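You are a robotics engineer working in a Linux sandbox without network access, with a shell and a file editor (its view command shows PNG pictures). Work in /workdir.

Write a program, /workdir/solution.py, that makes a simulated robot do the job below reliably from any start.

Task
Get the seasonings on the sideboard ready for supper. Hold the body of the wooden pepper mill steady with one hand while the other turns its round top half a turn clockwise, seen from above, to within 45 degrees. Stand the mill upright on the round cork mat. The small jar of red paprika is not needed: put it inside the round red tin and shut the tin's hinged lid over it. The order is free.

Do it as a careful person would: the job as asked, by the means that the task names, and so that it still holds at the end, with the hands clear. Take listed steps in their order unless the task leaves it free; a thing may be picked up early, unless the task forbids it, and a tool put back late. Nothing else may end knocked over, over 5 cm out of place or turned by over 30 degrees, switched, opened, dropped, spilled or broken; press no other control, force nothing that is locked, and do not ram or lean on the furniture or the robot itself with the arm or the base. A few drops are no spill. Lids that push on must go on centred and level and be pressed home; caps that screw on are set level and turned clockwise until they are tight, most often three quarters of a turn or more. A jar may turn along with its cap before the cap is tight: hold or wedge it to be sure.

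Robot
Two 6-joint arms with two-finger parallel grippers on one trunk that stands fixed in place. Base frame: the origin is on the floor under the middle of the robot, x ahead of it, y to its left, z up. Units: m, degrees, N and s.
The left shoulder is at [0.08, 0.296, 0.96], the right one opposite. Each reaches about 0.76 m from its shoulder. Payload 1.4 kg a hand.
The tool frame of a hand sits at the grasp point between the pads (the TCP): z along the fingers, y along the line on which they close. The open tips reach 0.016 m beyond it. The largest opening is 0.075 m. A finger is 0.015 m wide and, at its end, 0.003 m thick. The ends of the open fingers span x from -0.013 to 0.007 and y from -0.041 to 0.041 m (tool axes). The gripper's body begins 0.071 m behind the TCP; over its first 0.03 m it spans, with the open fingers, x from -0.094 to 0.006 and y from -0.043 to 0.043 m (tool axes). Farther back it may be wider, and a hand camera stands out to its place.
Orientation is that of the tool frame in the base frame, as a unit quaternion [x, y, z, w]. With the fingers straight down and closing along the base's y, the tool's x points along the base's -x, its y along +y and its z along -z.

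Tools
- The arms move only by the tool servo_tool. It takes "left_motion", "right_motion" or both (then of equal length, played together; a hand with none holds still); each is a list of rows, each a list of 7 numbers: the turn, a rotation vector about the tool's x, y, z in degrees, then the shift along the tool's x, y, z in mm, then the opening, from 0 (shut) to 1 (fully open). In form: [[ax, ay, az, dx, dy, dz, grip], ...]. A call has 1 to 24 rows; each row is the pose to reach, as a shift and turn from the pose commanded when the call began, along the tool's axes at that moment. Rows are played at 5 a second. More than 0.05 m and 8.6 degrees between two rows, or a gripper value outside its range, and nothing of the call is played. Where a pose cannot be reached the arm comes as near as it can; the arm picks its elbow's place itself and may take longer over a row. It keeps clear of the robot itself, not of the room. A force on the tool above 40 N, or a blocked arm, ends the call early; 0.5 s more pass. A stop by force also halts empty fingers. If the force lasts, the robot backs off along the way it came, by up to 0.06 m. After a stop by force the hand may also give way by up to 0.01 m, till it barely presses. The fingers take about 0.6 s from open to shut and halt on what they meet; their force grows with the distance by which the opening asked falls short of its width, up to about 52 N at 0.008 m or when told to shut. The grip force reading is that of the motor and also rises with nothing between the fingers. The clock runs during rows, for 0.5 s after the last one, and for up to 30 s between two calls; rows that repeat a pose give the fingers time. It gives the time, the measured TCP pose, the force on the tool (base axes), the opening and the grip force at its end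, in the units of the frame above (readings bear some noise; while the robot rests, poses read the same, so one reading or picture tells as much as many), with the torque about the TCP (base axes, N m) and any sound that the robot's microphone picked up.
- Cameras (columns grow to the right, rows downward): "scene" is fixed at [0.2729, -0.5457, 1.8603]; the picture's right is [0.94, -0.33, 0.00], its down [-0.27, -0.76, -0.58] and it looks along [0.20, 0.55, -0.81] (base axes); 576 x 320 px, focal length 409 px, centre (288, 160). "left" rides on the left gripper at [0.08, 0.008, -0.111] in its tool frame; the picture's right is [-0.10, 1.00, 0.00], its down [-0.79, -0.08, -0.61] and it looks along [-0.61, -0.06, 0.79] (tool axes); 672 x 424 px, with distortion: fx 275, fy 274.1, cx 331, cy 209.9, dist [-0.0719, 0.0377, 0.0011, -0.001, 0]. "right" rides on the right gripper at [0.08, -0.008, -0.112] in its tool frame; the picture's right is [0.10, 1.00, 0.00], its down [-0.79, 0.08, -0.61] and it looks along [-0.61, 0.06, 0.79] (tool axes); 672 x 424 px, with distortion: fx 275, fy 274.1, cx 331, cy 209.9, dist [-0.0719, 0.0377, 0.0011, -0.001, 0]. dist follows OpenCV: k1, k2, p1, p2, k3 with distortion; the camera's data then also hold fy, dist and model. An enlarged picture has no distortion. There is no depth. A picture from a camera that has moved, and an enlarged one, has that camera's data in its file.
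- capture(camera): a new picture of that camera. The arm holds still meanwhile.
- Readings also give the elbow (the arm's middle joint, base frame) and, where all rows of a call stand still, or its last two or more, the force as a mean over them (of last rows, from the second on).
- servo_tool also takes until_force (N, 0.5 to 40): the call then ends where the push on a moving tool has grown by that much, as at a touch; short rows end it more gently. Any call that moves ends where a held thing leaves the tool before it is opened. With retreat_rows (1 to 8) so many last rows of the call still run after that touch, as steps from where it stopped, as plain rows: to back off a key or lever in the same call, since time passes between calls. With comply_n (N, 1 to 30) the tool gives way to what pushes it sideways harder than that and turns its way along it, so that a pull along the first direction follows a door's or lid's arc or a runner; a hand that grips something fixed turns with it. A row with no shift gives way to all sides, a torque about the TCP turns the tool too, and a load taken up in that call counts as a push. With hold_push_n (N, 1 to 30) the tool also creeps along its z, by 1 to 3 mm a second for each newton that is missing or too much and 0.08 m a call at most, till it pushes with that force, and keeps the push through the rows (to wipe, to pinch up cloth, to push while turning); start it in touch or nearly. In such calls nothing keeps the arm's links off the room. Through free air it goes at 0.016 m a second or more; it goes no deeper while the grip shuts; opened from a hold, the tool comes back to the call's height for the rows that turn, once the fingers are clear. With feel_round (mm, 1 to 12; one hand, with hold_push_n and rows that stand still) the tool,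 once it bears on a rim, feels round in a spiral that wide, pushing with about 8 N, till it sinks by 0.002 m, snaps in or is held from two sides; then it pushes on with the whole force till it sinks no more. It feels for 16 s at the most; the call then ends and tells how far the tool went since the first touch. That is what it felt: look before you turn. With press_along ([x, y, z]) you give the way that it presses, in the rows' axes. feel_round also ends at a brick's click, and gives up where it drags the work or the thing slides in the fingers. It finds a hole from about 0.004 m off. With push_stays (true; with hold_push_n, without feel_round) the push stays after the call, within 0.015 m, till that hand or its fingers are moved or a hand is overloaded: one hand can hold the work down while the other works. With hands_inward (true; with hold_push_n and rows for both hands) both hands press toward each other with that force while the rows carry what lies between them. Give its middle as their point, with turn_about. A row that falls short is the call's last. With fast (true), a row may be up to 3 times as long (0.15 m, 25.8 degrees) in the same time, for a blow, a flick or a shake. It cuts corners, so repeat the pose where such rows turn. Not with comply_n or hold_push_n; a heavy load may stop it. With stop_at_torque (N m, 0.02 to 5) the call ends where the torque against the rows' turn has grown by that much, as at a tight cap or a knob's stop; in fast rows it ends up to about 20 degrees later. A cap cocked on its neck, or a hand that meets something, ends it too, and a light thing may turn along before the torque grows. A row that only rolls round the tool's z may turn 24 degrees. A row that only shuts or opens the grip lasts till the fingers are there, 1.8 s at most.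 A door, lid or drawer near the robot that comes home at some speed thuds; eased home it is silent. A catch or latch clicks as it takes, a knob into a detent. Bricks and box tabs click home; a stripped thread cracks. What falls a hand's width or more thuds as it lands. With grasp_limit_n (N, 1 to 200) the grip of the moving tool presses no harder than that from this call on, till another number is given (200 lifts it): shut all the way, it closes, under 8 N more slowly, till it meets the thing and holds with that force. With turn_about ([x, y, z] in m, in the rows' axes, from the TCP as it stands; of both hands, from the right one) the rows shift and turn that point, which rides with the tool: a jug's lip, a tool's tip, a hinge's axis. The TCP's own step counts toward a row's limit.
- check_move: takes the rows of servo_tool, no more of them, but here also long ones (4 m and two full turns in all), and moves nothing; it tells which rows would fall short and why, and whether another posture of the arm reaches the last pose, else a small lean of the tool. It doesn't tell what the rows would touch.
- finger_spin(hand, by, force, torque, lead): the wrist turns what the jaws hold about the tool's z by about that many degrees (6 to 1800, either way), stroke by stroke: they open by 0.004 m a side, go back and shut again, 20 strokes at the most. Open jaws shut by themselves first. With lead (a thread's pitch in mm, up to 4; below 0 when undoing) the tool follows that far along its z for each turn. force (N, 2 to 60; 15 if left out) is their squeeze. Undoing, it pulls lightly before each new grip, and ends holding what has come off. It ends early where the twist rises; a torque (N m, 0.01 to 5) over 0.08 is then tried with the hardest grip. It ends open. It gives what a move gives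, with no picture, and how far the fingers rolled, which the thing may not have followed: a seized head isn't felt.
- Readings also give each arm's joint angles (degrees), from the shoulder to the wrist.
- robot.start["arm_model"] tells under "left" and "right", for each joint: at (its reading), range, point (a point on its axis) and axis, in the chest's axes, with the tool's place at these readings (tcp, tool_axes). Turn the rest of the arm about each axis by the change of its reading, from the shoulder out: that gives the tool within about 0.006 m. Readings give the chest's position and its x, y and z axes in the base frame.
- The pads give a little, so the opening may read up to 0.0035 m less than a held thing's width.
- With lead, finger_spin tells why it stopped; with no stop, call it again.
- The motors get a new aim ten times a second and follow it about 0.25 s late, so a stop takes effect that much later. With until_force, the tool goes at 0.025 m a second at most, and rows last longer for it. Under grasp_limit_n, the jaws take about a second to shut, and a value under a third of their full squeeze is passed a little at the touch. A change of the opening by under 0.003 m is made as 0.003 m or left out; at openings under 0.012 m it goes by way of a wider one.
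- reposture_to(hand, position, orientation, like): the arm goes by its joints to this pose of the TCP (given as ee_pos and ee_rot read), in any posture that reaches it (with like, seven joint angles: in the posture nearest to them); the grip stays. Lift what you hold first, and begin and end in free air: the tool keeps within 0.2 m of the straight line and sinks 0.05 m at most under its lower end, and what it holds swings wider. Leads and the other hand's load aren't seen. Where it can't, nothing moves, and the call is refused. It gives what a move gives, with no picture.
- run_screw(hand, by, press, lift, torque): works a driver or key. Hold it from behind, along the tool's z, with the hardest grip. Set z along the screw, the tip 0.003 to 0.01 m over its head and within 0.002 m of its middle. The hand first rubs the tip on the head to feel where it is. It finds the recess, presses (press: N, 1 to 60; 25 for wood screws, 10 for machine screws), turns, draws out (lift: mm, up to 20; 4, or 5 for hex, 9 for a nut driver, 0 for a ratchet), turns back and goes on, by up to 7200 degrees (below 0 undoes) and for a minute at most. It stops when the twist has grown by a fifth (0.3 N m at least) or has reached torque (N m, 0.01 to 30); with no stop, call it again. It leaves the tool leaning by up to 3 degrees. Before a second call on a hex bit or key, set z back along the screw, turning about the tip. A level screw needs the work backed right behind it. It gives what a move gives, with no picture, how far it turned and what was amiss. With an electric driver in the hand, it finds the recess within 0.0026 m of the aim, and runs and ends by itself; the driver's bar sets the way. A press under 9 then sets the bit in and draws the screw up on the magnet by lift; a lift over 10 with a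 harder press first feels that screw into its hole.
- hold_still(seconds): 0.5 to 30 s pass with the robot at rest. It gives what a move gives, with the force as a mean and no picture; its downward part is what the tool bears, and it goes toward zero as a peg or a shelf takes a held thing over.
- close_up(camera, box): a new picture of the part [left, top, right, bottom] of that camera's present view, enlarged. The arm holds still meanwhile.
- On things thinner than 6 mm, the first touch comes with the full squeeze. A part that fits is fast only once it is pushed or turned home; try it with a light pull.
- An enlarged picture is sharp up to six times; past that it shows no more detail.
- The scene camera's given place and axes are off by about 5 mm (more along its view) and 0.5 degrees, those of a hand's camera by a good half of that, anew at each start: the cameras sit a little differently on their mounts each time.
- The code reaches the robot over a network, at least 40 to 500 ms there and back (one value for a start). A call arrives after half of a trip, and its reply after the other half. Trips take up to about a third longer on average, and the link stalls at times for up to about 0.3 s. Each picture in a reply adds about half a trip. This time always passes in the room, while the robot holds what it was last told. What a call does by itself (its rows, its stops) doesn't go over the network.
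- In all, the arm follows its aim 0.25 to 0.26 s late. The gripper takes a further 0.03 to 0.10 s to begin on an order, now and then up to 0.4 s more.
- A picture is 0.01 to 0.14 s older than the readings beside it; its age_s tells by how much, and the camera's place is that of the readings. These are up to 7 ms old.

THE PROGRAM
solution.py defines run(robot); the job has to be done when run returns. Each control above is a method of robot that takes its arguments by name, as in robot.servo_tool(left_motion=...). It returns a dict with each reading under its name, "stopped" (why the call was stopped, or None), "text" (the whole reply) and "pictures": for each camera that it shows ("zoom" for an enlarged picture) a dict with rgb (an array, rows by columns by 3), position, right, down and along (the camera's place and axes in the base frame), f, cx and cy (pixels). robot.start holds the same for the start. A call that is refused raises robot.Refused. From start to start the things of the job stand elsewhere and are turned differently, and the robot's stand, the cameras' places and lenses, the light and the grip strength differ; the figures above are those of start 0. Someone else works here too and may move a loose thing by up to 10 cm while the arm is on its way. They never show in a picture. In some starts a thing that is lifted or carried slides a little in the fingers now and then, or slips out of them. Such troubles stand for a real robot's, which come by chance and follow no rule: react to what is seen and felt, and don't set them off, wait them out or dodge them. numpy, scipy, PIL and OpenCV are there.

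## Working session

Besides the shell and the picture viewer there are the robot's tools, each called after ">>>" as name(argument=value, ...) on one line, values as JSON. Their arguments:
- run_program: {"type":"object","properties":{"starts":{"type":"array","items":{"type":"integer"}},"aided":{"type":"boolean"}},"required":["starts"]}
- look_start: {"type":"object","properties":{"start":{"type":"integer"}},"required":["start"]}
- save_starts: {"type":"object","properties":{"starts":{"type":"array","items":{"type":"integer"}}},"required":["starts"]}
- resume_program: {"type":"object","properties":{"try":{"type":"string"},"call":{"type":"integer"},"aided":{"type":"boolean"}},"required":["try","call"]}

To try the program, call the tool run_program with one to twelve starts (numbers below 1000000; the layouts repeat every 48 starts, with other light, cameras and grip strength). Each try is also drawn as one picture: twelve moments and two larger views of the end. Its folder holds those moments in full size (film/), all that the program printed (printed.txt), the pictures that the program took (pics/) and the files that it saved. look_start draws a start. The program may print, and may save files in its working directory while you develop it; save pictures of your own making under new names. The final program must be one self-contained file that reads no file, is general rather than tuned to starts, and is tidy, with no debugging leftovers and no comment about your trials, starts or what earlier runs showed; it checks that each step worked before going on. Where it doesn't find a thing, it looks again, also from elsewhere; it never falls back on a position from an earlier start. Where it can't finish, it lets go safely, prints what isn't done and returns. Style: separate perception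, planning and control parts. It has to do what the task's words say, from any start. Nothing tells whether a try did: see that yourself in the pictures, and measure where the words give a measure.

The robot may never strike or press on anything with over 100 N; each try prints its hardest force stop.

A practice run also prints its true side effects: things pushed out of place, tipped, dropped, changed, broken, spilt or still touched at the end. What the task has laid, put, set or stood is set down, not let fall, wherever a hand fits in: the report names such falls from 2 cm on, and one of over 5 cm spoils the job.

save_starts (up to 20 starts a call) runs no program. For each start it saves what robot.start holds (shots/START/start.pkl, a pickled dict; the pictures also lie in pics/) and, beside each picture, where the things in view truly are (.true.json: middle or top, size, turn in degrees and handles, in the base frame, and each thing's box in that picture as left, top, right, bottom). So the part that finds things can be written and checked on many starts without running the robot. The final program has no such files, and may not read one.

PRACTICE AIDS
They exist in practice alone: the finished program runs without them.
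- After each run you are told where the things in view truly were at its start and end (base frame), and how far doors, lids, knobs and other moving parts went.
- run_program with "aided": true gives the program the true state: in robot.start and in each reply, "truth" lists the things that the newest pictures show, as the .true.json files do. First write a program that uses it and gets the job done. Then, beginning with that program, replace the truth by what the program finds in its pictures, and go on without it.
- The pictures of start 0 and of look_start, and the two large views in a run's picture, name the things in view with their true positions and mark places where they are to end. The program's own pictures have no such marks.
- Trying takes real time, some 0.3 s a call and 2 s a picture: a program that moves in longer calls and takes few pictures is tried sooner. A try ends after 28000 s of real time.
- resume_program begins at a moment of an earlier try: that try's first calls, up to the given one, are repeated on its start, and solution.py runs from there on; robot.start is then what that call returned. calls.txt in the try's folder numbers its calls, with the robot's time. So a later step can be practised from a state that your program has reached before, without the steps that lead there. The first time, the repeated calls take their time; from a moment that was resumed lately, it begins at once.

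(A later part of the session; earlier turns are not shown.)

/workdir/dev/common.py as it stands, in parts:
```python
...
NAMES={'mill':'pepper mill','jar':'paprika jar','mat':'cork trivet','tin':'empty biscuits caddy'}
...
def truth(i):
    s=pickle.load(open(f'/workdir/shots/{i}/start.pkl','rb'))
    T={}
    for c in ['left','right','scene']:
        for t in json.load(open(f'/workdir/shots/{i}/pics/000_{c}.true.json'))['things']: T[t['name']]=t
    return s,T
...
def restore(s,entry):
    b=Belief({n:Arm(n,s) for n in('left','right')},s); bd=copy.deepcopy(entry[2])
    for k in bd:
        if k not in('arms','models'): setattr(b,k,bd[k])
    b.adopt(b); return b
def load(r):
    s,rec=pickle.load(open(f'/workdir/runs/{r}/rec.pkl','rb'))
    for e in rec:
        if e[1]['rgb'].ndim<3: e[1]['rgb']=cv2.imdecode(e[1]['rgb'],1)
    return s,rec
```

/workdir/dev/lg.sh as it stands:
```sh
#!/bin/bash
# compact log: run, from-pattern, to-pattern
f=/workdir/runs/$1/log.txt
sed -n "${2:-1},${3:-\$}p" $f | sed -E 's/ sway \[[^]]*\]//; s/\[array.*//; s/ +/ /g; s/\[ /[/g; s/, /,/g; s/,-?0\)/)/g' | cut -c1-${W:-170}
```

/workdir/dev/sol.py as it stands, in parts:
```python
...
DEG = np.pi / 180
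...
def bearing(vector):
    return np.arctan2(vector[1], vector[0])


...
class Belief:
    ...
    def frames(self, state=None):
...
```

```bash
cd /workdir; dev/lg.sh 025_start310 1 135
```

```text
 see 0 scene ['tin','mat','mill','jar'] tin*(461,-199) mat*(472,311) mill*(485,29) jar*(574,-23) lid*104 | chi0 sway 
 edge 380 -0.5
 t3 l 4 [181,464,1033,0,90,0] lag [-3. -2.1 1.2] [-0.5 -0. 0.1] w75.1 F [1.8 1.2 2.2] 
 t4 r 4 [235,-376,884,1,90,0] lag [-1.2 0.1 -0.2] [-0.3 -0.3 0.1] w75.1 F [3.6 0.3 0.4] 
 plan_path left margin 3.1 0.0s {}
 t9 l 22 [271,129,1082,-23,40,0] lag [0.6 -1.3 -1.8] [-0.1 -0.4 0.4] w75.1 F [1.3 1. 1.4] 
 see 1 left tin*(463,-198) mat*(476,312) mill*(488,31) jar(577,-21) lid104 | chi1 mill 0.93/1.0 tin 0.91/0.8 lid 0.95/0.2 mat 1.00/0.5
 edge 384 0.0
 plan_path left margin 40.3 0.0s {}
 t16 l 20 [272,331,1078,-33,40,0] lag [1.8 -0.8 1.8] [-0.4 -0.1 -0.3] w75.1 F [-0.1 -3.1 -4.6] 
 see 2 left tin*(461,-198) mat*(472,311) mill*(485,31) jar*(574,-22) lid*104 | chi4 mill 0.89/0.8 jar 0.73/0.5 tin 0.90/1.0 lid 1.00/0.3 mat 0.98/1.0
 edge 382 -0.5
 plan_path right margin 53.7 0.0s {}
 t21 r 16 [269,-134,1076,22,41,-1] lag [2. 1.2 3.9] [0.7 -0.6 -0.1] w75.1 F [1. -4.4 -4.5] 
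 see 3 right tin*(461,-197) mat*(472,312) mill*(485,31) jar*(573,-20) lid*104 | chi2 tin 0.91/0.9 lid 0.98/0.5 mill 0.87/0.9 jar 0.86/1.0 mat 0.98/1.0
 edge 382 -0.5
 plan_path right margin 41.3 0.0s {}
 t28 r 22 [267,-326,1072,33,40,0] lag [0.6 -1. 2.4] [0.2 -0.3 0.3] w75.1 F [1.8 3.2 -2.8] 
 see 4 right tin*(461,-196) mat*(470,313) mill*(485,32) jar(573,-19) lid*104 | chi4 tin 0.89/1.0 lid 0.83/0.6 mill 0.83/0.7 mat 0.99/1.0
 edge 382 -0.5
== survey None turned 0 
 see 5 right ['tin'] tin*(460,-196) mat*(470,313) mill*(484,32) jar(573,-19) lid*104 | chi0 tin 0.88/1.0 lid 0.80/0.6 mill 0.81/0.7 mat 0.99/1.0
 see 6 left ['jar'] tin*(460,-196) mat*(470,312) mill*(484,32) jar*(572,-19) lid*104 | chi1 mill 0.83/0.8 jar 0.71/0.5 tin 0.85/1.0 lid 0.99/0.3 mat 0.99/1.0
 plan_carry right margin 9.0 6.1s {'pick': [572,-19,990,30,41,0],'put': [474,-188,999,32,41,0]}
 plan_carry left margin 0.4 5.5s {'pick': [567,-15,998,-35,41,0],'put': [451,-191,1007,-38,41,0]}
 t43 r 2 [268,-327,1075,33,39,0] lag [0.4 -1. 2.3] [-0.3 -0.7 0.1] w57.1 F [0. 0.1 -1.2] 
 plan_path right margin 12.8 1.1s {}
 t50 r 25 [461,-76,1058,21,36,-11] lag [1.8 1.7 3. ] [0.1 0. 0.2] w57.1 F [-3.9 -2.2 -3.3] 
 see 7 right ['jar'] tin*(460,-197) mat*(470,311) mill*(484,31) jar*(572,-19) lid*105 | chi3 tin 1.00/0.3 lid 0.99/0.4 mill 0.84/1.0 jar 0.86/1.0 mat 0.99/0.7
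 plan_path right margin 12.9 0.0s {}
 t53 r 4 [508,-54,1003,30,41,-1] lag [3.7 -0.5 1.8] [0.5 0.2 -0.4] w57.1 F [-4.3 -1.7 -1.5] 
 see 8 right ['jar'] tin(460,-197) mat*(470,311) mill*(484,31) jar*(572,-19) lid105 | chi1 tin 0.95/0.2 mill 0.74/0.9 jar 0.81/1.0 mat 0.99/0.6
 t56 r 3 [534,-39,1001,30,40,-1] lag [1.6 -1. -1.9] [0.2 0.7 -0.2] w57.1 F [-8.7 -3.7 -3.8] 
 see 9 right ['jar'] tin(460,-197) mat*(470,311) mill*(484,31) jar*(572,-19) lid105 | chi1 tin 0.97/0.1 mill 0.74/1.0 jar 0.81/1.0 mat 1.00/0.3
 t58 r 4 [571,-19,992,30,40,-1] lag [0.9 -0.3 -2.5] [0.2 0.8 -0.2] w57.1 F [-7.9 -5.3 -3.7] 
 t59 r 1 [571,-19,990,30,41,0] lag [1.7 -0.9 -2.8] [0. 0.8 -0.2] w57.1 F [-10.8 -5.7 -3.1] 
 t61 r 2 [571,-18,991,31,41,0] lag [1.6 -1.3 -3.4] [-0.1 0.6 -0.3] w40.7 F [-3.2 -2.3 0.5] 
 t62 r 3 [564,-22,994,31,43,0] lag [1.7 0.6 17.1] [1.1 -1.9 0. ] w40.7 F [-3.8 -2.5 -3.9] 
 t63 r 1 [569,-20,1000,31,42,1] lag [1.6 0.8 16.5] [1.2 -2.2 0.1] w40.7 F [10.3 6. 2. ] 
 see 10 right ['jar'] tin(460,-197) mat(471,311) mill*(485,30) jar*(567,-19,8) lid104 | chi2 mill 0.88/0.5 jar 0.85/0.7 tilt 1
 see 11 left ['tin'] tin*(460,-197) mat*(470,311) mill*(485,30) jar(567,-19,8) lid104 | chi1 mill 0.95/0.8 jar 0.54/0.2 tin 0.88/0.8 lid 0.96/0.2 mat 0.94/1.0 tilt 1
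 plan_put right margin 16.5 0.6s {'put': [478,-188,1002,26,47,0]}
 plan_path right margin 12.8 1.3s {}
 t68 r 7 [549,-52,1068,13,37,0] lag [0. 0. 0.] [0. 0. 0.] w0.0 F [-0.4 -0.3 -0.4] stopped in row 5 (right hand): the held thing left the tool; the commanded pose is now t
 TEXT clock: 68.4 | left_ee_pos: [0.2723,0.3317,1.0798] | left_ee_rot: [0.256,0.868,-0.123,0.407] | left_ft_force: [-0.5,0.7,0.3] | left_moment: [-0.04,-0.03,-0.02] | lef
== stow_jar Trouble('the right hand was stopped: stopped in row 5 (right hand): the held thing left the tool; the commanded pose is now the measured one') turned 0 
 t70 r 2 [549,-53,1068,13,37,0] lag [0. 0.2 0. ] [-0.1 -0. 0.1] w74.9 F [-1.5 -1.3 -1.9] 
 t72 r 7 [482,-66,1089,14,37,1] lag [-0.7 -1.6 2.8] [0.2 -0.7 -0.2] w74.9 F [7.1 3.4 5. ] 
 plan_path right margin 44.8 0.0s {}
 t77 r 22 [278,-337,1073,33,40,0] lag [1.2 -0.9 2.3] [0.1 -0.7 0.2] w74.9 F [0.6 3.7 -4.2] 
== clear_hands None turned 0 
 see 12 right ['tin'] tin*(460,-197) mat*(470,311) mill*(485,31) jar(550,-52) lid*105 | chi1 tin 0.88/1.0 lid 0.72/0.7 mill 0.79/0.7 mat 0.99/1.0
 see 13 left ['jar'] tin*(460,-197) mat*(470,311) mill*(485,31) jar(550,-52) lid*104 | chi1 mill 0.92/0.8 tin 0.86/1.0 lid 1.00/0.3 mat 0.96/1.0
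 see 14 right ['jar'] tin*(460,-197) mat*(470,311) mill*(485,31) jar(550,-52) lid*105 | chi0 tin 0.89/1.0 lid 0.73/0.7 mill 0.83/0.7 mat 0.99/1.0
 see 15 scene ['jar'] tin*(458,-200) mat(469,308) mill*(483,28) jar*(556,-45) lid*105 | chi5 lid 0.99/0.8 tin 0.84/0.7 jar 0.68/1.0 mill 0.88/1.0 sway 
 plan_carry right margin 9.3 3.1s {'pick': [556,-45,990,17,45,0],'put': [467,-195,999,26,45,0]}
 plan_carry left margin 1.4 5.7s {'pick': [548,-38,997,-41,42,0],'put': [452,-193,1007,-51,41,0]}
 t90 r 2 [277,-340,1075,33,40,0] lag [0.4 -0.5 1.3] [0. -0.4 0.4] w62.8 F [0.9 1.2 -1.4] 
 plan_path right margin 9.2 1.1s {}
 t95 r 20 [451,-89,1077,19,48,-22] lag [1.6 2.3 -2.4] [-0.1 -0.1 -0.3] w62.8 F [-4.4 -5.4 -5.1] 
 see 16 right ['jar'] tin*(458,-200) mat*(469,308) mill*(483,28) jar*(555,-44) lid*104 | chi3 tin 1.00/0.3 lid 0.95/0.4 mill 0.88/0.8 jar 0.80/1.0 mat 0.98/1.0
 plan_path right margin 9.3 0.0s {}
 t99 r 6 [486,-63,1012,18,45,0] lag [2.6 -2.2 -7.5] [-0.4 0.5 -0.7] w62.8 F [1.2 0.2 3.1] 
 see 17 right ['jar'] tin*(458,-200) mat*(469,308) mill*(482,27) jar*(648,-36) lid*104 | chi2 tin 0.98/0.3 mill 0.81/0.9 jar 0.02/1.0 lid 0.97/0.3 mat 1.00/0.4
== stow_jar Trouble('the jar is not where it was') turned 0 
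 t102 r 1 [486,-63,1011,18,45,0] lag [2.5 -2.6 -6.6] [-0.3 0.6 -0.7] w62.8 F [-0.7 -0.4 1.3] 
 plan_path right margin 13.9 1.2s {}
 t110 r 30 [275,-332,1080,31,41,0] lag [0.7 -1.1 2.2] [0.3 -0.4 0.2] w62.8 F [0.1 3.2 -2.9] 
== clear_hands None turned 0 
 see 18 left ['mill'] tin*(458,-200) mat*(468,308) mill*(482,28) jar*(648,-36) lid*104 | chi0 mill 0.92/0.8 jar 0.68/1.0 tin 0.87/1.0 lid 0.98/0.3 mat 0.97/1.0
 plan_turning left margin 10.4 1.1s {'foot': [482.0,28.0,930.0],'angles': [0.0,0.0,39.0,51.0]}
 plan_turning right margin 10.6 1.0s {'foot': [482.0,28.0,930.0],'angles': [0.0,0.0,-53.0,48.0]}
 t115 r 2 [275,-332,1081,31,40,0] lag [0.5 -0.7 1.6] [-0. -0.2 0.4] w74.9 F [0.1 1.1 -1.3] 
 plan_path right margin 15.8 0.0s {}
 t122 r 26 [361,-99,1001,11,15,0] lag [0.4 1.2 -2.9] [0.2 -0. -0.3] w74.9 F [-0.1 -4.1 0.8] 
 see 19 right ['mill'] tin*(458,-199) mat*(469,308) mill*(483,28) jar*(649,-36) lid104 | chi3 tin 0.83/0.8 mill 0.76/0.9 lid 0.59/0.2 jar 0.82/1.0 mat 0.81/0.5
 plan_path right margin 15.8 0.0s {}
 t126 r 11 [407,27,955,0,1,0] lag [-0.2 1.7 -1.1] [-0.1 -0.1 -0.3] w74.9 F [-2.1 -4.7 2. ] 
 see 20 right ['mill'] tin(458,-200) mat(469,308) mill*(483,28) jar(649,-36) lid*104 | chi2 mill 0.91/0.4 tin 0.78/0.2 lid 0.83/0.4
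 t129 r 3 [434,27,955,0,1,0] lag [2. 1.3 -2.7] [-0.2 -0.1 0.2] w74.9 F [-2.9 -3.3 1.8] 
 see 21 right ['mill'] tin(458,-200) mat(469,308) mill(483,28) jar(649,-36) lid104 | chi2 mill 0.92/0.1 tin 0.83/0.1 lid 0.92/0.2
 see 22 left ['mill'] tin(458,-200) mat*(469,308) mill*(483,28) jar*(649,-36) lid*104 | chi0 mill 0.90/0.5 jar 0.71/1.0 lid 1.00/0.3 mat 0.97/1.0
 t131 r 4 [475,28,953,0,0,0] lag [2.7 0.2 -3.6] [-0.4 0.1 0.2] w74.9 F [-2.9 -3.9 0.9] 
 t132 r 1 [477,29,948,0,0,0] lag [3.3 -0.5 -1.9] [-0.3 0.1 0. ] w74.9 F [-1.7 -1. 1.6] 
 t134 r 2 [478,28,947,0,0,0] lag [2.6 0. -1.8] [-0.2 0.1 0.3] w51.1 F [-2.3 -1.9 2.5] 
 t135 l 2 [272,329,1079,-33,39,0] lag [1.3 -0.6 0.7] [-0.4 0.2 -0.1] w66.1 F [-0.1 0.4 -0.1] 
 plan_path left margin 22.7 1.6s {}
 t140 l 17 [430,125,1103,-31,44,-7] lag [2.1 -1.6 2.2] [-0.2 0.4 -0.1] w66.1 F [-6.9 3.8 -6.4] 
 see 23 left ['mill'] tin*(458,-200) mat(469,308) mill*(484,30) jar*(649,-35) lid*104 | chi2 mill 0.90/0.4 jar 0.82/0.9 tin 0.90/0.4 lid 0.95/1.0
 plan_path left margin 22.8 0.0s {}
 t144 l 4 [445,59,1061,-38,48,0] lag [2.2 -2.9 2.3] [-0.1 -0.3 -0.2] w66.1 F [-7. 4. -5.1] 
 see 24 left ['mill'] tin*(458,-200) mat(469,308) mill*(484,30) jar*(649,-35) lid104 | chi1 mill 0.96/0.4 jar 0.79/0.6 tin 0.86/0.5 lid 0.89/0.2
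 t147 l 2 [459,51,1045,-37,48,0] lag [1.4 -2.9 -0. ] [-0.2 -0. -0.2] w66.1 F [-1.3 1.9 0. ] 
 see 25 left ['mill'] tin*(458,-200) mat(468,308) mill*(484,30) jar*(649,-35) lid104 | chi0 mill 0.92/0.4 jar 0.80/0.5 tin 0.85/0.5 lid 0.82/0.2
 t149 l 4 [477,39,1016,-38,49,0] lag [3.2 -5.3 2.1] [-0.5 -0.4 -0.1] w66.1 F [-3.2 1.7 -1.5] 
 t150 l 1 [482,32,1020,-38,48,1] lag [0.9 -3.5 0. ] [-0.5 0.1 0.1] w66.1 F [4.8 -2.1 2.8] 
 t150 l 1 [482,32,1020,-38,48,0] lag [-0.7 -2.3 -1.2] [-0.3 0.4 -0.1] w66.1 F [2.4 -1.9 1.5] 
 t151 l 1 [481,33,1017,-38,48,0] lag [-1. -2.2 0.7] [-0.2 0.2 -0.1] w66.1 F [3.1 -1.1 2.2] 
 t152 l 2 [481,33,1016,-38,48,0] lag [-1.4 -2.3 1.4] [-0.4 0.4 -0.2] w49.0 F [3.1 -1.8 1.5] 
 t154 l 7 [483,35,1016,-67,48,1] lag [-0.7 -2.5 1.7] [-0.3 0.8 -0.9] w49.0 F [-10.7 3.9 -0.6] 
 t156 l 2 [482,34,1016,-66,48,1] lag [-0.1 -1.9 1.4] [-0.3 0.9 -1. ] w65.9 F [-0.7 -0.6 0.9] 
 t159 l 7 [480,33,1010,-38,49,0] lag [-0.3 -2.6 7.4] [-0.6 -0.5 0. ] w65.9 F [-3.1 2. -3.1] 
 t159 l 1 [480,33,1012,-38,49,0] lag [-0.3 -1.9 13.3] [-1.1 -0.9 -0.1] w65.9 F [1.5 -0.2 -0.6] 
 t160 l 1 [481,34,1017,-38,48,0] lag [-1.1 -2.6 13.2] [-1.1 -0.9 -0.3] w65.9 F [-2.8 1.1 -3.9] 
 t162 l 2 [481,34,1017,-37,48,0] lag [-1.2 -2.5 13.1] [-1.2 -0.7 -0.4] w48.4 F [3.3 -1.6 0.1] 
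 t164 l 7 [482,38,1019,-66,48,1] lag [-0.2 -5.2 11.1] [-1.8 -0.2 -1. ] w48.4 F [-10.9 3.3 -8.7] 
 t166 l 2 [481,37,1019,-66,48,1] lag [0.1 -4.4 11.2] [-1.8 -0.1 -0.9] w66.4 F [0.1 0.6 0.1] 
 t168 l 7 [480,34,1024,-38,47,0] lag [-0.6 -2.4 6.8] [-0.6 -0.4 0.1] w66.4 F [5.6 -2.5 2.2] 
 t168 l 1 [480,34,1019,-38,48,0] lag [-0.3 -2.5 6.7] [-0.4 -0.3 0.1] w66.4 F [4.5 -2.9 2.7] 
 t170 l 2 [480,35,1019,-37,48,0] lag [-1. -3.9 6.8] [-0.6 -0.1 -0.1] w48.8 F [3.2 -1.2 0.6] 
 t172 l 7 [482,37,1019,-66,48,1] lag [-0.8 -4.1 6.8] [-1.1 0.2 -0.6] w48.8 F [-9.7 2.8 -1.8] 
 t174 l 2 [481,36,1019,-66,48,1] lag [-0.1 -3.2 6.8] [-1.1 0.2 -0.6] w65.9 F [0.5 -0.3 -0.4] 
 t176 l 7 [481,34,1018,-38,48,0] lag [-1.3 -2.6 7.7] [-0.7 -0.6 0. ] w65.9 F [7. -3. 2.8] 
 t178 l 2 [481,35,1018,-37,48,0] lag [-1.9 -3.5 8. ] [-0.7 -0.4 -0.1] w48.6 F [2.7 -0.9 -0.1] 
 t180 l 7 [482,36,1018,-66,48,1] lag [-0.4 -3.6 7.6] [-1. 0.1 -0.5] w48.6 F [-7.4 2.3 0.6] 
 t182 l 2 [481,36,1018,-66,48,1] lag [0.1 -3. 7.4] [-1.1 0.2 -0.6] w65.5 F [-0.2 -0.1 0. ] 
 t184 l 7 [479,33,1017,-38,48,0] lag [0.1 -2.3 8.4] [-0.7 -0.6 0. ] w65.5 F [-2.3 2.3 -2.2] 
 t185 l 2 [481,34,1018,-37,48,1] lag [-1.4 -2.8 7.9] [-0.9 -0.2 -0.2] w48.6 F [1.9 -0.3 0.4] 
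 t187 l 7 [482,36,1018,-66,48,1] lag [-0.3 -3.5 7.9] [-1.2 0.3 -0.8] w48.6 F [-6.6 1.7 -0.2] 
 t189 l 2 [481,35,1018,-66,48,2] lag [0.2 -2.8 8. ] [-1.3 0.3 -0.6] w65.5 F [0.7 0.1 0.2] 
 t191 l 7 [480,33,1018,-38,48,0] lag [-0.7 -2. 8. ] [-0.8 -0.4 0.1] w65.5 F [8.6 -4.3 2.6] 
 t193 l 2 [481,34,1018,-37,48,0] lag [-1.7 -2.9 7.7] [-0.7 -0.4 -0.1] w49.0 F [2.9 -1.7 -0.1] 
 t195 l 7 [481,36,1018,-66,49,1] lag [0.3 -2.9 7.4] [-1.5 0.1 -0.3] w49.0 F [-7.2 1.7 -0.4] 
 t197 l 2 [481,35,1018,-66,49,1] lag [0.5 -2.5 7.7] [-1.5 0.1 -0.3] w65.9 F [-0.1 0.5 -0.4] 
 t199 l 7 [481,34,1018,-38,48,0] lag [-1.6 -2.6 7.3] [-0.7 -0.6 -0. ] w65.9 F [-0.2 -0.7 -0.7] 
 t200 l 5 [449,54,1063,-38,48,0] lag [-2.7 -0.3 7.5] [-0.5 -0.3 -0.1] w65.9 F [2.6 -2.1 1. ] 
 plan_path left margin 22.5 1.6s {}
 t206 l 19 [274,330,1080,-32,40,1] lag [0.7 -2.1 0.4] [-0.9 0.2 -0.5] w65.9 F [1.8 -1.6 -0.9] 
 t208 r 2 [478,30,948,0,0,0] lag [2. -1.7 -2.7] [-0.7 0.2 -0.1] w75.1 F [-0.5 0.3 1.8] 
 t209 r 6 [411,28,946,0,1,-1] lag [-1. -0.3 4.2] [0.5 -0.4 -0.3] w75.1 F [2.8 2.9 -1. ] 
== turn_top None turned 178 
 see 26 left ['mat'] tin*(458,-200) mat*(469,308) mill*(484,31) jar*(649,-35) lid*104 | chi1 mill 0.78/0.6 jar 0.71/1.0 tin 0.86/0.3 lid 0.98/0.4 mat 0.96/1.0
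 see 27 left ['mill'] tin*(458,-200) mat*(468,308) mill*(484,31) jar*(649,-35) lid*104 | chi0 mill 0.77/0.6 jar 0.73/1.0 tin 0.88/0.4 lid 0.98/0.4 mat 0.99/1.0
 plan_carry left margin 20.0 1.1s {'pick': [484,31,972,-31,38,0],'put': [468,308,986,-32,38,0]}
 plan_path right margin 7.8 0.0s {}
```

View /workdir/runs/025_start310/film.png

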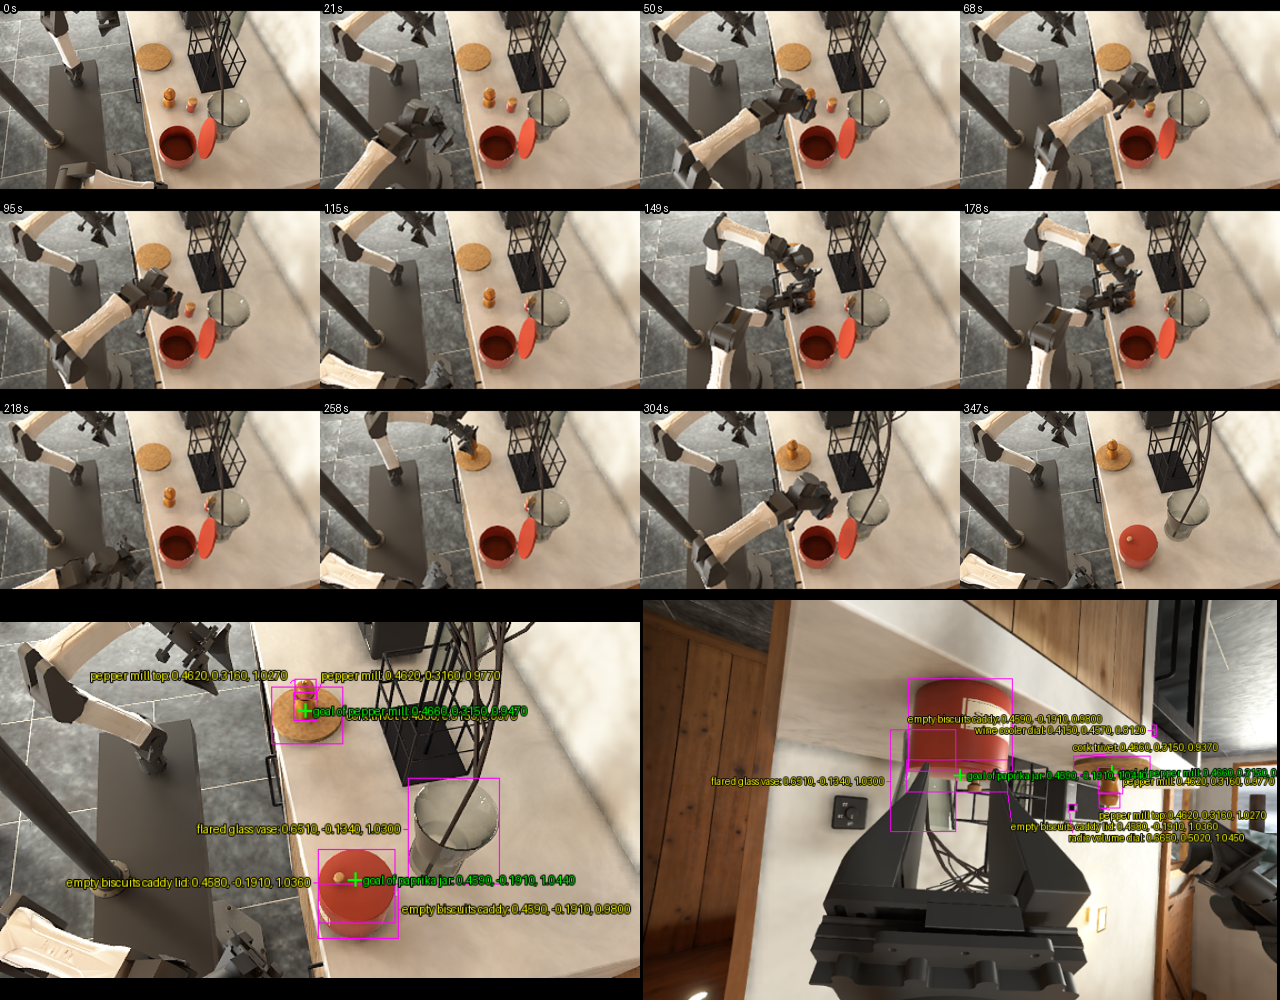

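```bash
cd /workdir; dev/lg.sh 025_start310 160 230
```

```text
 t249 l 2 [474,203,1007,-26,38,-1] lag [4.1 -2.8 19.3] [-0.8 -2.5 -0.4] w50.8 F [4.7 -2.3 -1.7] 
 see 35 left ['mill'] tin*(458,-198) mat*(468,309) mill*(471,204,33) jar*(650,-35) lid*104 | chi0 mill 1.00/0.5 jar 0.72/0.8 tin 0.91/0.5 lid 0.92/0.9 mat 1.00/0.4 tilt 2
 t250 l 2 [471,227,1010,-25,38,-1] lag [5.7 -2.7 19.5] [-0.8 -2.7 -0.8] w50.8 F [-1. -1. -4.7] 
 see 36 left ['mill'] tin*(458,-198) mat*(468,309) mill*(469,227,35) jar*(650,-35) lid*104 | chi1 mill 0.95/0.5 jar 0.71/1.0 tin 0.89/0.5 lid 0.93/0.9 mat 0.98/0.4 tilt 1
 t252 l 2 [471,252,1013,-26,38,-1] lag [5. -3.1 15.9] [-0.6 -2.5 -0.8] w50.8 F [6.5 -1.7 -0.2] 
 see 37 left ['mill'] tin*(458,-198) mat*(468,309) mill*(469,253,38) jar*(650,-35) lid*104 | chi1 mill 0.92/0.4 jar 0.61/1.0 tin 0.89/0.5 lid 0.96/0.9 mat 1.00/0.4 tilt 1
 t253 l 2 [471,277,1014,-28,36,0] lag [4.2 -2.7 6.5] [-0.7 -1.6 -0.9] w50.8 F [2.5 -1.1 -0.7] 
 see 38 left ['mill'] tin*(458,-198) mat*(468,309) mill*(470,277,39) jar*(650,-35) lid*104 | chi2 mill 0.92/0.4 jar 0.63/1.0 tin 0.90/0.5 lid 0.93/0.9 mat 1.00/0.4 tilt 2
 t255 l 2 [469,306,1005,-31,35,0] lag [4.8 -2.5 5.2] [-0.5 -1.3 -1. ] w50.8 F [-0.5 -1.6 -1. ] 
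 see 39 left ['mill'] tin*(457,-198) mat*(467,309) mill*(469,305,30) jar*(650,-35) lid*104 | chi1 mill 0.87/0.4 jar 0.62/1.0 tin 0.90/0.6 lid 0.94/0.9 mat 1.00/0.5 tilt 3
 plan_put left margin 20.0 0.4s {'put': [469,308,989,-32,38,1]}
 t257 l 2 [465,308,989,-32,38,0] lag [4.4 -0. 0.5] [0.1 -0.6 -0.1] w50.8 F [-3.7 -0.7 -1.1] 
 t258 l 1 [465,309,988,-32,38,0] lag [4.4 -0.5 -2.3] [0.1 -0.5 -0.3] w50.8 F [-0.6 0.4 2.5] 
 t259 l 2 [464,308,989,-32,38,0] lag [4.5 -0.1 -2.5] [0.1 -0.6 -0.2] w74.7 F [-0.1 -0.3 0.6] 
 t261 l 7 [412,348,1004,-31,38,1] lag [-2.8 -3.1 0.3] [-0.5 0.2 -0.4] w74.7 F [3.4 0.3 0.8] 
 see 40 left ['mill'] tin*(457,-198) mat*(467,310) mill*(463,310,14) jar*(650,-35) lid*104 | chi1 mill 0.82/1.0 jar 0.77/0.4 tin 0.85/1.0 lid 0.93/0.7 mat 0.98/0.9
== stand_mill None turned 178 
 see 41 right ['tin'] tin*(458,-198) mat*(467,310) mill*(463,310,14) jar(650,-35) lid*104 | chi0 tin 0.87/1.0 lid 0.84/0.6 mill 0.78/1.0 mat 0.99/0.9
 see 42 left ['jar'] tin*(458,-198) mat*(467,310) mill*(463,310,14) jar*(650,-35) lid*104 | chi0 mill 0.81/1.0 jar 0.76/0.4 tin 0.86/1.0 lid 0.96/0.6 mat 0.98/0.9
 plan_carry right margin 13.6 1.7s {'pick': [650,-35,990,16,37,0],'put': [484,-194,1000,9,40,0]}
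 plan_path left margin 31.0 0.0s {}
 t268 l 9 [273,330,1075,-33,41,0] lag [1. -1.6 4.6] [-0.5 -0.5 -0.4] w74.7 F [1.6 -1.3 -0.7] 
 plan_path right margin 16.0 1.2s {}
 t274 r 21 [525,-74,1059,14,39,1] lag [1.6 2.1 -1.2] [-0.2 0.3 -0.3] w75.1 F [-7.5 -5.5 -4.6] 
 see 43 right ['jar'] tin(458,-198) mat(467,310) mill(463,310,14) jar*(649,-34) lid*104 | chi1 tin 0.96/0.2 lid 0.89/0.4 jar 0.87/1.0
 plan_path right margin 16.3 0.6s {}
 t278 r 7 [575,-47,1012,17,36,0] lag [8.1 -8. -7.6] [-0.5 0.5 -0.9] w74.9 F [-10.6 -3.1 -2.8] 
 see 44 right ['jar'] tin(457,-198) mat(467,310) mill(464,310,14) jar*(650,-35) lid104 | chi7 jar 0.88/1.0
 t281 r 3 [602,-34,1013,18,35,1] lag [7.7 -12.6 -14.5] [-0.9 1.6 -1.5] w74.9 F [-10.4 -2.5 -2.2] 
 see 45 right ['jar'] tin(457,-198) mat(467,310) mill(464,310,14) jar*(650,-35) lid104 | chi1 jar 0.87/1.0
 t284 r 5 [646,-21,1008,18,35,0] lag [4.8 -14.5 -18.4] [-1.1 2.3 -1.7] w74.9 F [-11.6 -2.9 -2.9] 
 t285 r 2 [650,-33,993,17,37,0] lag [4.8 -15.6 -19.3] [-0.9 2.1 -2.6] w74.7 F [-6.9 -0.2 -0.1] 
 t285 r 1 [650,-31,992,17,37,0] lag [4.4 -19.1 -21.2] [-1.1 2.2 -3.3] w74.7 F [7.5 5.5 4.7] 
 t286 r 1 [651,-29,983,17,37,0] lag [3.4 -24.4 -14. ] [-1.3 2.2 -3.8] w74.5 F [4.4 7.1 5.1] 
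 t287 r 1 [649,-30,983,17,37,0] lag [4.1 -27.7 -9.3] [-1.3 1.9 -4.2] w74.5 F [4.5 6.8 2.2] 
 t289 r 2 [648,-36,977,16,39,1] lag [5.4 -21.5 -3. ] [-1.2 0.4 -3.3] w40.7 F [1.9 3. 0.6] 
 t290 r 3 [634,-33,982,18,41,1] lag [7.6 -5. 15.3] [0.8 -2.5 -1.4] w40.7 F [1.2 1.9 -1.8] 
 t291 r 1 [644,-32,983,17,39,0] lag [7.9 -10.2 18.1] [0.8 -2.4 -1.7] w40.7 F [-2.3 2.2 -1.9] 
 t292 r 1 [644,-32,984,17,39,1] lag [8.8 -14.1 20.9] [0.9 -2.6 -2.1] w40.7 F [6.4 5.2 -0.2] 
 t292 r 1 [644,-32,984,17,39,1] lag [9.9 -17.3 23.4] [0.8 -2.7 -2.6] w40.7 F [4.5 4.1 -0.8] 
 t293 r 1 [641,-35,985,17,40,1] lag [13. -18.1 24.3] [0.7 -3.5 -2.9] w40.7 F [1.2 5.2 -2.1] 
 see 46 right ['jar'] tin(457,-199) mat(467,310) mill(464,310,14) jar*(640,-34,9) lid104 | chi0 jar 0.85/0.6 tilt 3
 see 47 left ['tin'] tin*(458,-199) mat*(467,309) mill*(464,310,14) jar*(639,-34,7) lid*104 | chi2 mill 0.86/0.8 jar 0.75/0.5 tin 0.85/1.0 lid 0.98/0.3 mat 0.95/0.9 tilt 
 plan_put right margin 10.4 0.7s {'put': [485,-191,987,17,38,0]}
 plan_path right margin 15.8 1.6s {}
 t300 r 9 [549,-63,1052,17,37,0] lag [0. -2. 10.6] [0.7 -1.5 -0.4] w40.7 F [6.5 3.1 1.5] 
 see 48 right ['jar'] tin(458,-199) mat(467,309) mill(464,310,14) jar*(549,-62,75) lid*104 | chi1 tin 1.00/0.1 jar 0.87/0.6 lid 0.95/0.3 tilt 1
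 t303 r 5 [512,-107,1111,13,33,0] lag [0. -2.5 7.9] [0.6 -1.1 -0.4] w40.7 F [4.9 3.1 3.4] 
 see 49 right ['jar'] tin(458,-199) mat(467,309) mill(464,310,14) jar*(515,-106,136) lid*104 | chi2 jar 0.86/0.6 tin 1.00/0.1 lid 0.98/0.5 tilt 5
 t306 r 3 [493,-132,1144,12,31,0] lag [-0.7 -2.6 7. ] [0.4 -1.3 -0.5] w40.7 F [3.7 3.1 2.2] 
 see 50 right ['jar'] tin(458,-199) mat(467,309) mill(464,310,14) jar*(497,-131,168) lid*104 | chi1 jar 0.86/0.6 lid 1.00/0.6 tilt 5
 t307 r 2 [477,-154,1131,12,34,0] lag [-0.7 -1.8 4.5] [0.4 -1.1 0.2] w40.7 F [5.6 4.2 3.9] 
 see 51 right ['jar'] tin(459,-199) mat(467,309) mill(464,310,14) jar*(479,-154,154) lid*104 | chi1 jar 0.80/0.6 tin 1.00/0.2 lid 0.98/0.8 tilt 2
 t309 r 2 [462,-174,1102,14,38,0] lag [1.5 -2.9 6.4] [0.1 -1.3 0.4] w40.7 F [5.5 4.1 3.8] 
 see 52 right ['jar'] tin*(459,-199) mat(467,309) mill(464,310,14) jar*(460,-174,126) lid*104 | chi1 jar 0.65/0.6 tin 0.98/0.3 lid 0.96/0.6 mat 1.00/0.2 tilt 3
 plan_put right margin 10.7 0.7s {'put': [485,-192,987,15,39,0]}
 t313 r 12 [483,-192,986,15,40,0] lag [3.3 -0. 0.2] [0. -0.9 0.6] w40.7 F [1.3 0.5 1.2] 
 t314 r 1 [482,-192,983,15,40,0] lag [3.2 0.2 0.6] [0. -0.8 0.6] w40.7 F [-1. 1.2 0.9] 
 t314 r 1 [483,-192,982,15,39,0] lag [2.3 -0.2 -2.2] [0.1 -0.3 0.4] w40.7 F [-2.6 -0.2 0.7] 
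 t316 r 2 [485,-191,983,15,39,0] lag [0.9 -0.6 -3.4] [0.1 0.1 0.3] w57.8 F [0.5 1.5 1.3] 
 t318 r 11 [460,-167,1090,15,39,0] lag [-1.3 -1.2 5.5] [0.1 -0.4 -0.2] w57.8 F [-0.3 -1.4 -2.9] 
 see 53 right ['tin'] tin*(459,-198) mat(467,309) mill(464,310,14) lid*104 | chi2 tin 0.98/0.5 lid 0.97/0.8 mat 1.00/0.2
 wood 1192
== stow_jar None turned 178 
 see 54 right ['lid'] tin*(459,-198) mat(467,309) mill(464,310,14) lid*105 | chi0 tin 0.99/0.5 lid 0.97/0.8 mat 1.00/0.2
 plan_lid right margin 18.1 2.2s {'swing': [429,-231,1065,27,27,-77]}
 t323 r 2 [460,-169,1091,15,39,0] lag [-1.3 -1.2 5. ] [0.1 -0.4 -0.1] w72.7 F [1.2 -1. -2.1] 
 plan_path right margin 17.6 0.8s {}
 plan_path right margin 17.6 0.9s {}
 t329 r 21 [501,-316,1131,61,5,14] lag [1.2 -3. 0.1] [0.1 -0. 0.3] w72.7 F [-5. 7. -3.4] 
 see 55 right ['lid'] tin(459,-198) mat(467,309) mill(464,310,14) lid*105 | chi2 lid 0.66/0.8
```

View /workdir/runs/025_start295/film.png

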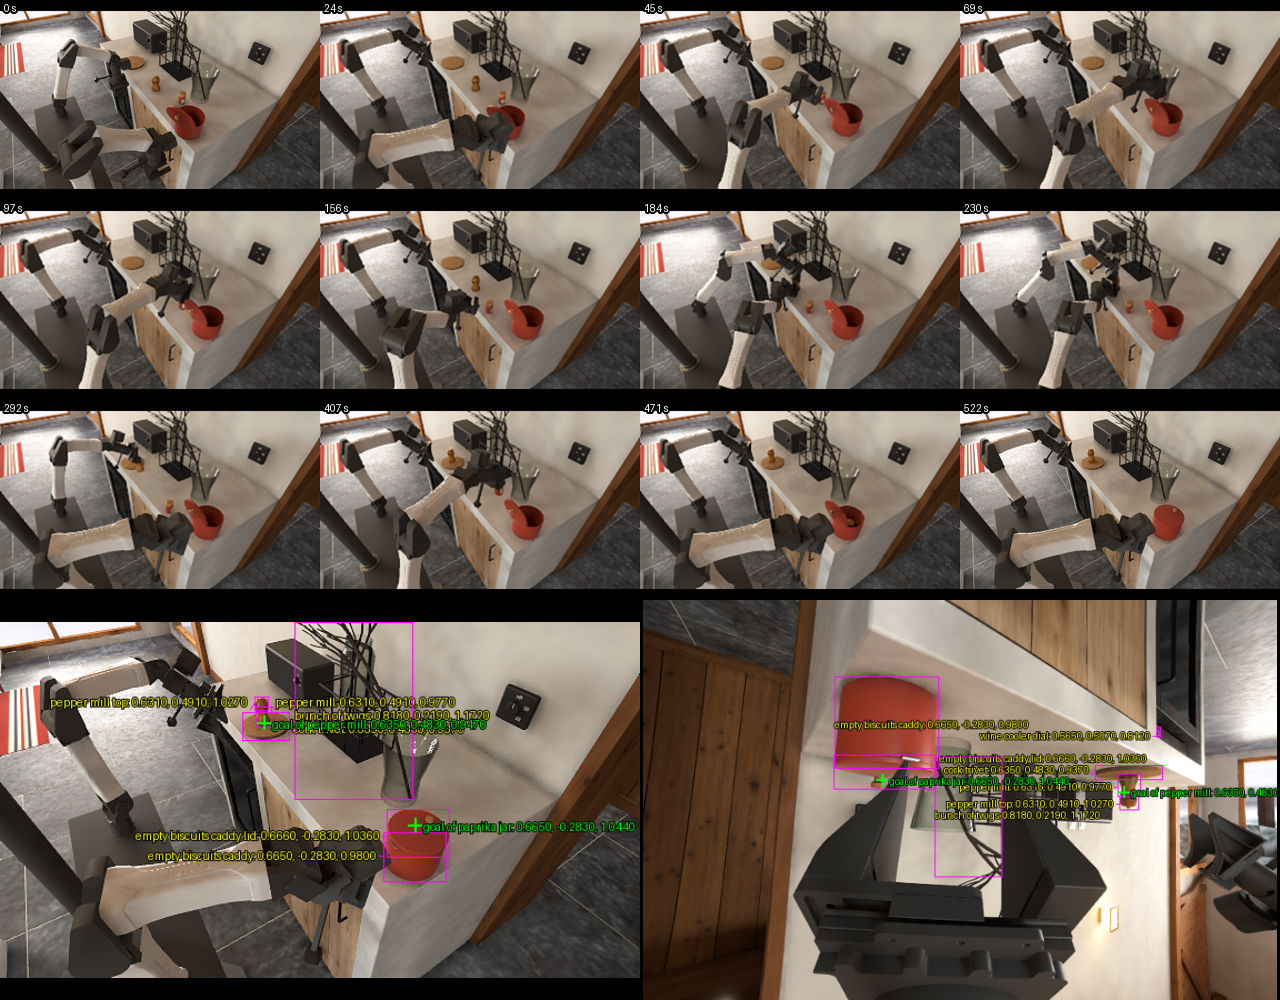

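```bash
cd /workdir/dev; export OMP_NUM_THREADS=1; cat common.py show.py replay.py | head -80; python - <<'EOF'
from common import *
s,rec=pickle.load(open('/workdir/runs/025_start295/rec.pkl','rb'))
last=None
for k,e in enumerate(rec):
    b=restore(s,e); F=b.frames()
    if 'tin' in F:
        v=(F['tin'][:2,3]*1e3).round(), round(bearing(F['tin'][:3,0])/DEG), round(b.lid_angle/DEG)
        if last is None or abs(v[1]-last[1])>1 or abs(v[0]-last[0]).max()>3: print(k,e[0],v); last=v
EOF
python show.py 025_start295 6 11 18 17 19 28
```

```text
import pickle,json,time,sys
sys.path.insert(0,'/workdir/dev')
from sol import *
import sol
np.set_printoptions(precision=3,suppress=True,linewidth=220)
NAMES={'mill':'pepper mill','jar':'paprika jar','mat':'cork trivet','tin':'empty biscuits caddy'}
EDGE={0:.38,5:.38,17:.38,22:.38,42:.38}
for k in [7,11,13,14,24,31,33,38,39,40]: EDGE[k]=.53
def truth(i):
    s=pickle.load(open(f'/workdir/shots/{i}/start.pkl','rb'))
    T={}
    for c in ['left','right','scene']:
        for t in json.load(open(f'/workdir/shots/{i}/pics/000_{c}.true.json'))['things']: T[t['name']]=t
    return s,T
def true_world(i,T):
    th={k:pose([*T[n]['centre'][:2],TOP],spin(2,(T[n]['yaw']+90)*DEG)) for k,n in NAMES.items()}
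    th['lid']=lid_frame(th['tin'],LID_OPEN)
    return World(Edge(EDGE.get(i%48,.48),0.),th,LID_OPEN)
def restore(s,entry):
    b=Belief({n:Arm(n,s) for n in('left','right')},s); bd=copy.deepcopy(entry[2])
    for k in bd:
        if k not in('arms','models'): setattr(b,k,bd[k])
    b.adopt(b); return b
def load(r):
    s,rec=pickle.load(open(f'/workdir/runs/{r}/rec.pkl','rb'))
    for e in rec:
        if e[1]['rgb'].ndim<3: e[1]['rgb']=cv2.imdecode(e[1]['rgb'],1)
    return s,rec
from replay import *
def draw(si,seen):
    p=si.matcher.picture; b=si.belief
    im=p.rgb.clip(0,255).astype(np.uint8)[:,:,::-1].copy(); cam=b.camera(p)
    for n,(P,*_) in si.matcher.contours(b,b.mean,b.frames(),2)[0].items():
        for q in p.project(cam,P): cv2.circle(im,tuple(q.round().astype(int).tolist()),1,(0,255,0) if n in seen else (255,0,255),-1)
    return cv2.resize(im if p.camera=='scene' else im[::-1,::-1],(672,424))
if __name__=='__main__':
    s,rec=load(sys.argv[1]); ims=[]
    for k in map(int,sys.argv[2:]):
        si,seen,f,t=replay(s,rec[k]); ims.append(draw(si,seen))
    while len(ims)%2: ims.append(ims[0]*0)
    cv2.imwrite('/workdir/dev/v.png',np.vstack([np.hstack(ims[i:i+2]) for i in range(0,len(ims),2)]))
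from common import *
class R: pass
def sight_for(s,e):
    b=restore(s,e); r=R(); r.start=s
    si=Sight.__new__(Sight); si.robot=r; si.belief=b; si.edge=Edge(*e[4]) if e[4] else None
    si.absences=Counter(); si.may_lie={"jar"}; si.empty_places={"mill":[],"jar":[]}
    return si
def replay(s,e,wanted=None):
    si=sight_for(s,e); pic=Picture(e[0],e[1]); t=time.time()
    seen=si.interpret(pic,e[3] if wanted is None else wanted); t=time.time()-t
    f=si.matcher.fit(si.belief,si.belief.frames(),False)
    return si,seen,f,t
if __name__=='__main__':
    s,rec=load(sys.argv[1])
    for k in map(int,sys.argv[2:]):
        si,seen,f,t=replay(s,rec[k]); F=si.belief.frames()
        print(k,rec[k][0],seen,{n:((F[n][:3,3]-[0,0,TOP])*1e3).round().tolist() for n in F if si.belief.holder(n)},' '.join('%s %.2f/%.1f'%(n,q,f.visible[n]) for n,q in f.quality.items()),'%.1fs'%t)
1 left (array([ 595., -245.]), -161, 105)
2 left (array([ 598., -241.]), -161, 105)
12 right (array([ 683., -269.]), -137, 105)
27 left (array([ 672., -286.]), 180, 105)
80 right (array([ 671., -289.]), -180, 105)
```

View /workdir/dev/v.png

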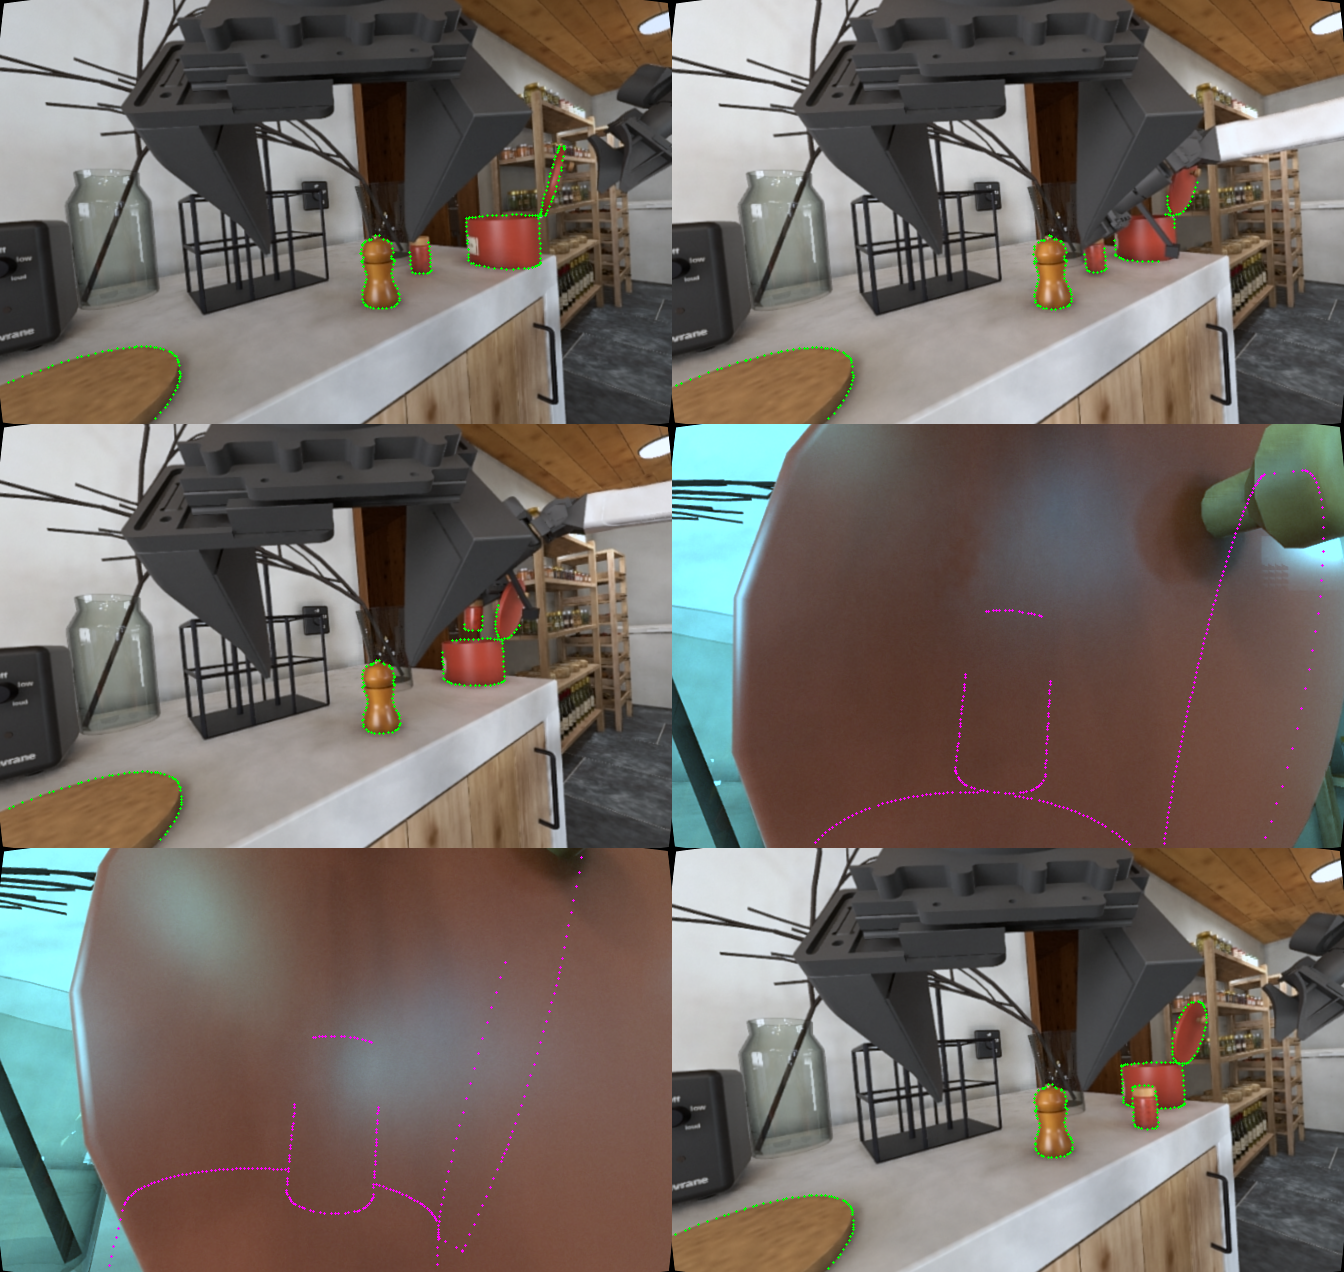

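```bash
cd /workdir/dev; export OMP_NUM_THREADS=1; python - <<'EOF'
from common import *
import collections
D=collections.defaultdict(list)
for i in range(48):
    s,T=truth(i)
    ref=None
    for n,off in [('wine cooler dial',(0,0)),('flared glass vase',(0.235,-0.597)),('wire bottle carrier',(0.305,-0.282)),('radio volume dial',(0.25,0.045)),('bunch of twigs',(0.253,-0.288))]:
        if n in T and ref is None: ref=np.array(T[n]['centre'][:2])-off
    print(i,None if ref is None else (ref-[0.035,0.457]).round(3).tolist(),end='; ')
    if ref is None: continue
    for n,t in T.items():
        if n not in NAMES.values() and 'mill' not in n and 'caddy' not in n: D[n].append((np.r_[np.array(t['centre'][:2])-(ref-[0.035,0.457]),t['centre'][2]].round(3).tolist(),t['size'],t['yaw']))
print()
for n,v in D.items(): print(n,len(v),collections.Counter(map(str,v)).most_common(2))
EOF
cat ../shots/0/pics/000_scene.true.json | head -c 1500
```

```text
0 [0.38, 0.0]; {"time_s": 0.0, "things": [{"name": "pepper mill", "centre": [0.444, 0.166, 0.963], "size": [0.052, 0.052, 0.066], "yaw": -25.0, "tilt": 0, "foot_top_z": [0.93, 0.996], "box": [250, 129, 270, 152]}, {"name": "pepper mill top", "centre": [0.444, 0.166, 1.013], "handles": [[0.444, 0.166, 1.015]], "moves": "turns", "axis": [0.0, 0.0, -1.0], "pivot": [0.444, 0.166, 1.0], "now": 0.0, "shut_open": [0.0, 360.0], "box": [250, 117, 268, 135]}, {"name": "cork trivet", "centre": [0.483, 0.334, 0.937], "size": [0.18, 0.18, 0.014], "yaw": 167.0, "tilt": 0, "foot_top_z": [0.93, 0.944], "box": [231, 78, 285, 123]}, {"name": "paprika jar", "centre": [0.569, 0.001, 0.967], "size": [0.042, 0.042, 0.075], "yaw": -93.0, "tilt": 0, "foot_top_z": [0.93, 1.005], "box": [315, 156, 332, 184]}, {"name": "empty biscuits caddy", "centre": [0.468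, -0.256, 0.98], "size": [0.14, 0.14, 0.1], "yaw": -130.0, "tilt": 0, "foot_top_z": [0.93, 1.03], "box": [294, 230, 363, 307]}, {"name": "empty biscuits caddy lid", "centre": [0.543, -0.318, 1.101], "handles": [[0.564, -0.335, 1.125]], "moves": "turns", "axis": [0.64, 0.77, 0.0], "pivot": [0.524, -0.302, 1.031], "now": 105.0, "shut_open": [0.0, 105.0], "box": [360, 228, 400, 298]}, {"name": "wine cooler dial", "centre": [0.415, 0.457, 0.812], "handles": [[0.411, 0.457, 0.812]], "moves": "turns", "axis": [1.0, 0.0, 0.0], "pivot": [0.425, 0.457, 0.812], "now": 70.0, "shut_open": [0.0, 140.0]}, {"name": "wire bottle carrier", "centre": [0.72, 0.175, 1.104], "size": Traceback (most recent call last):
  File "<stdin>", line 12, in <module>
KeyError: 'size'
```

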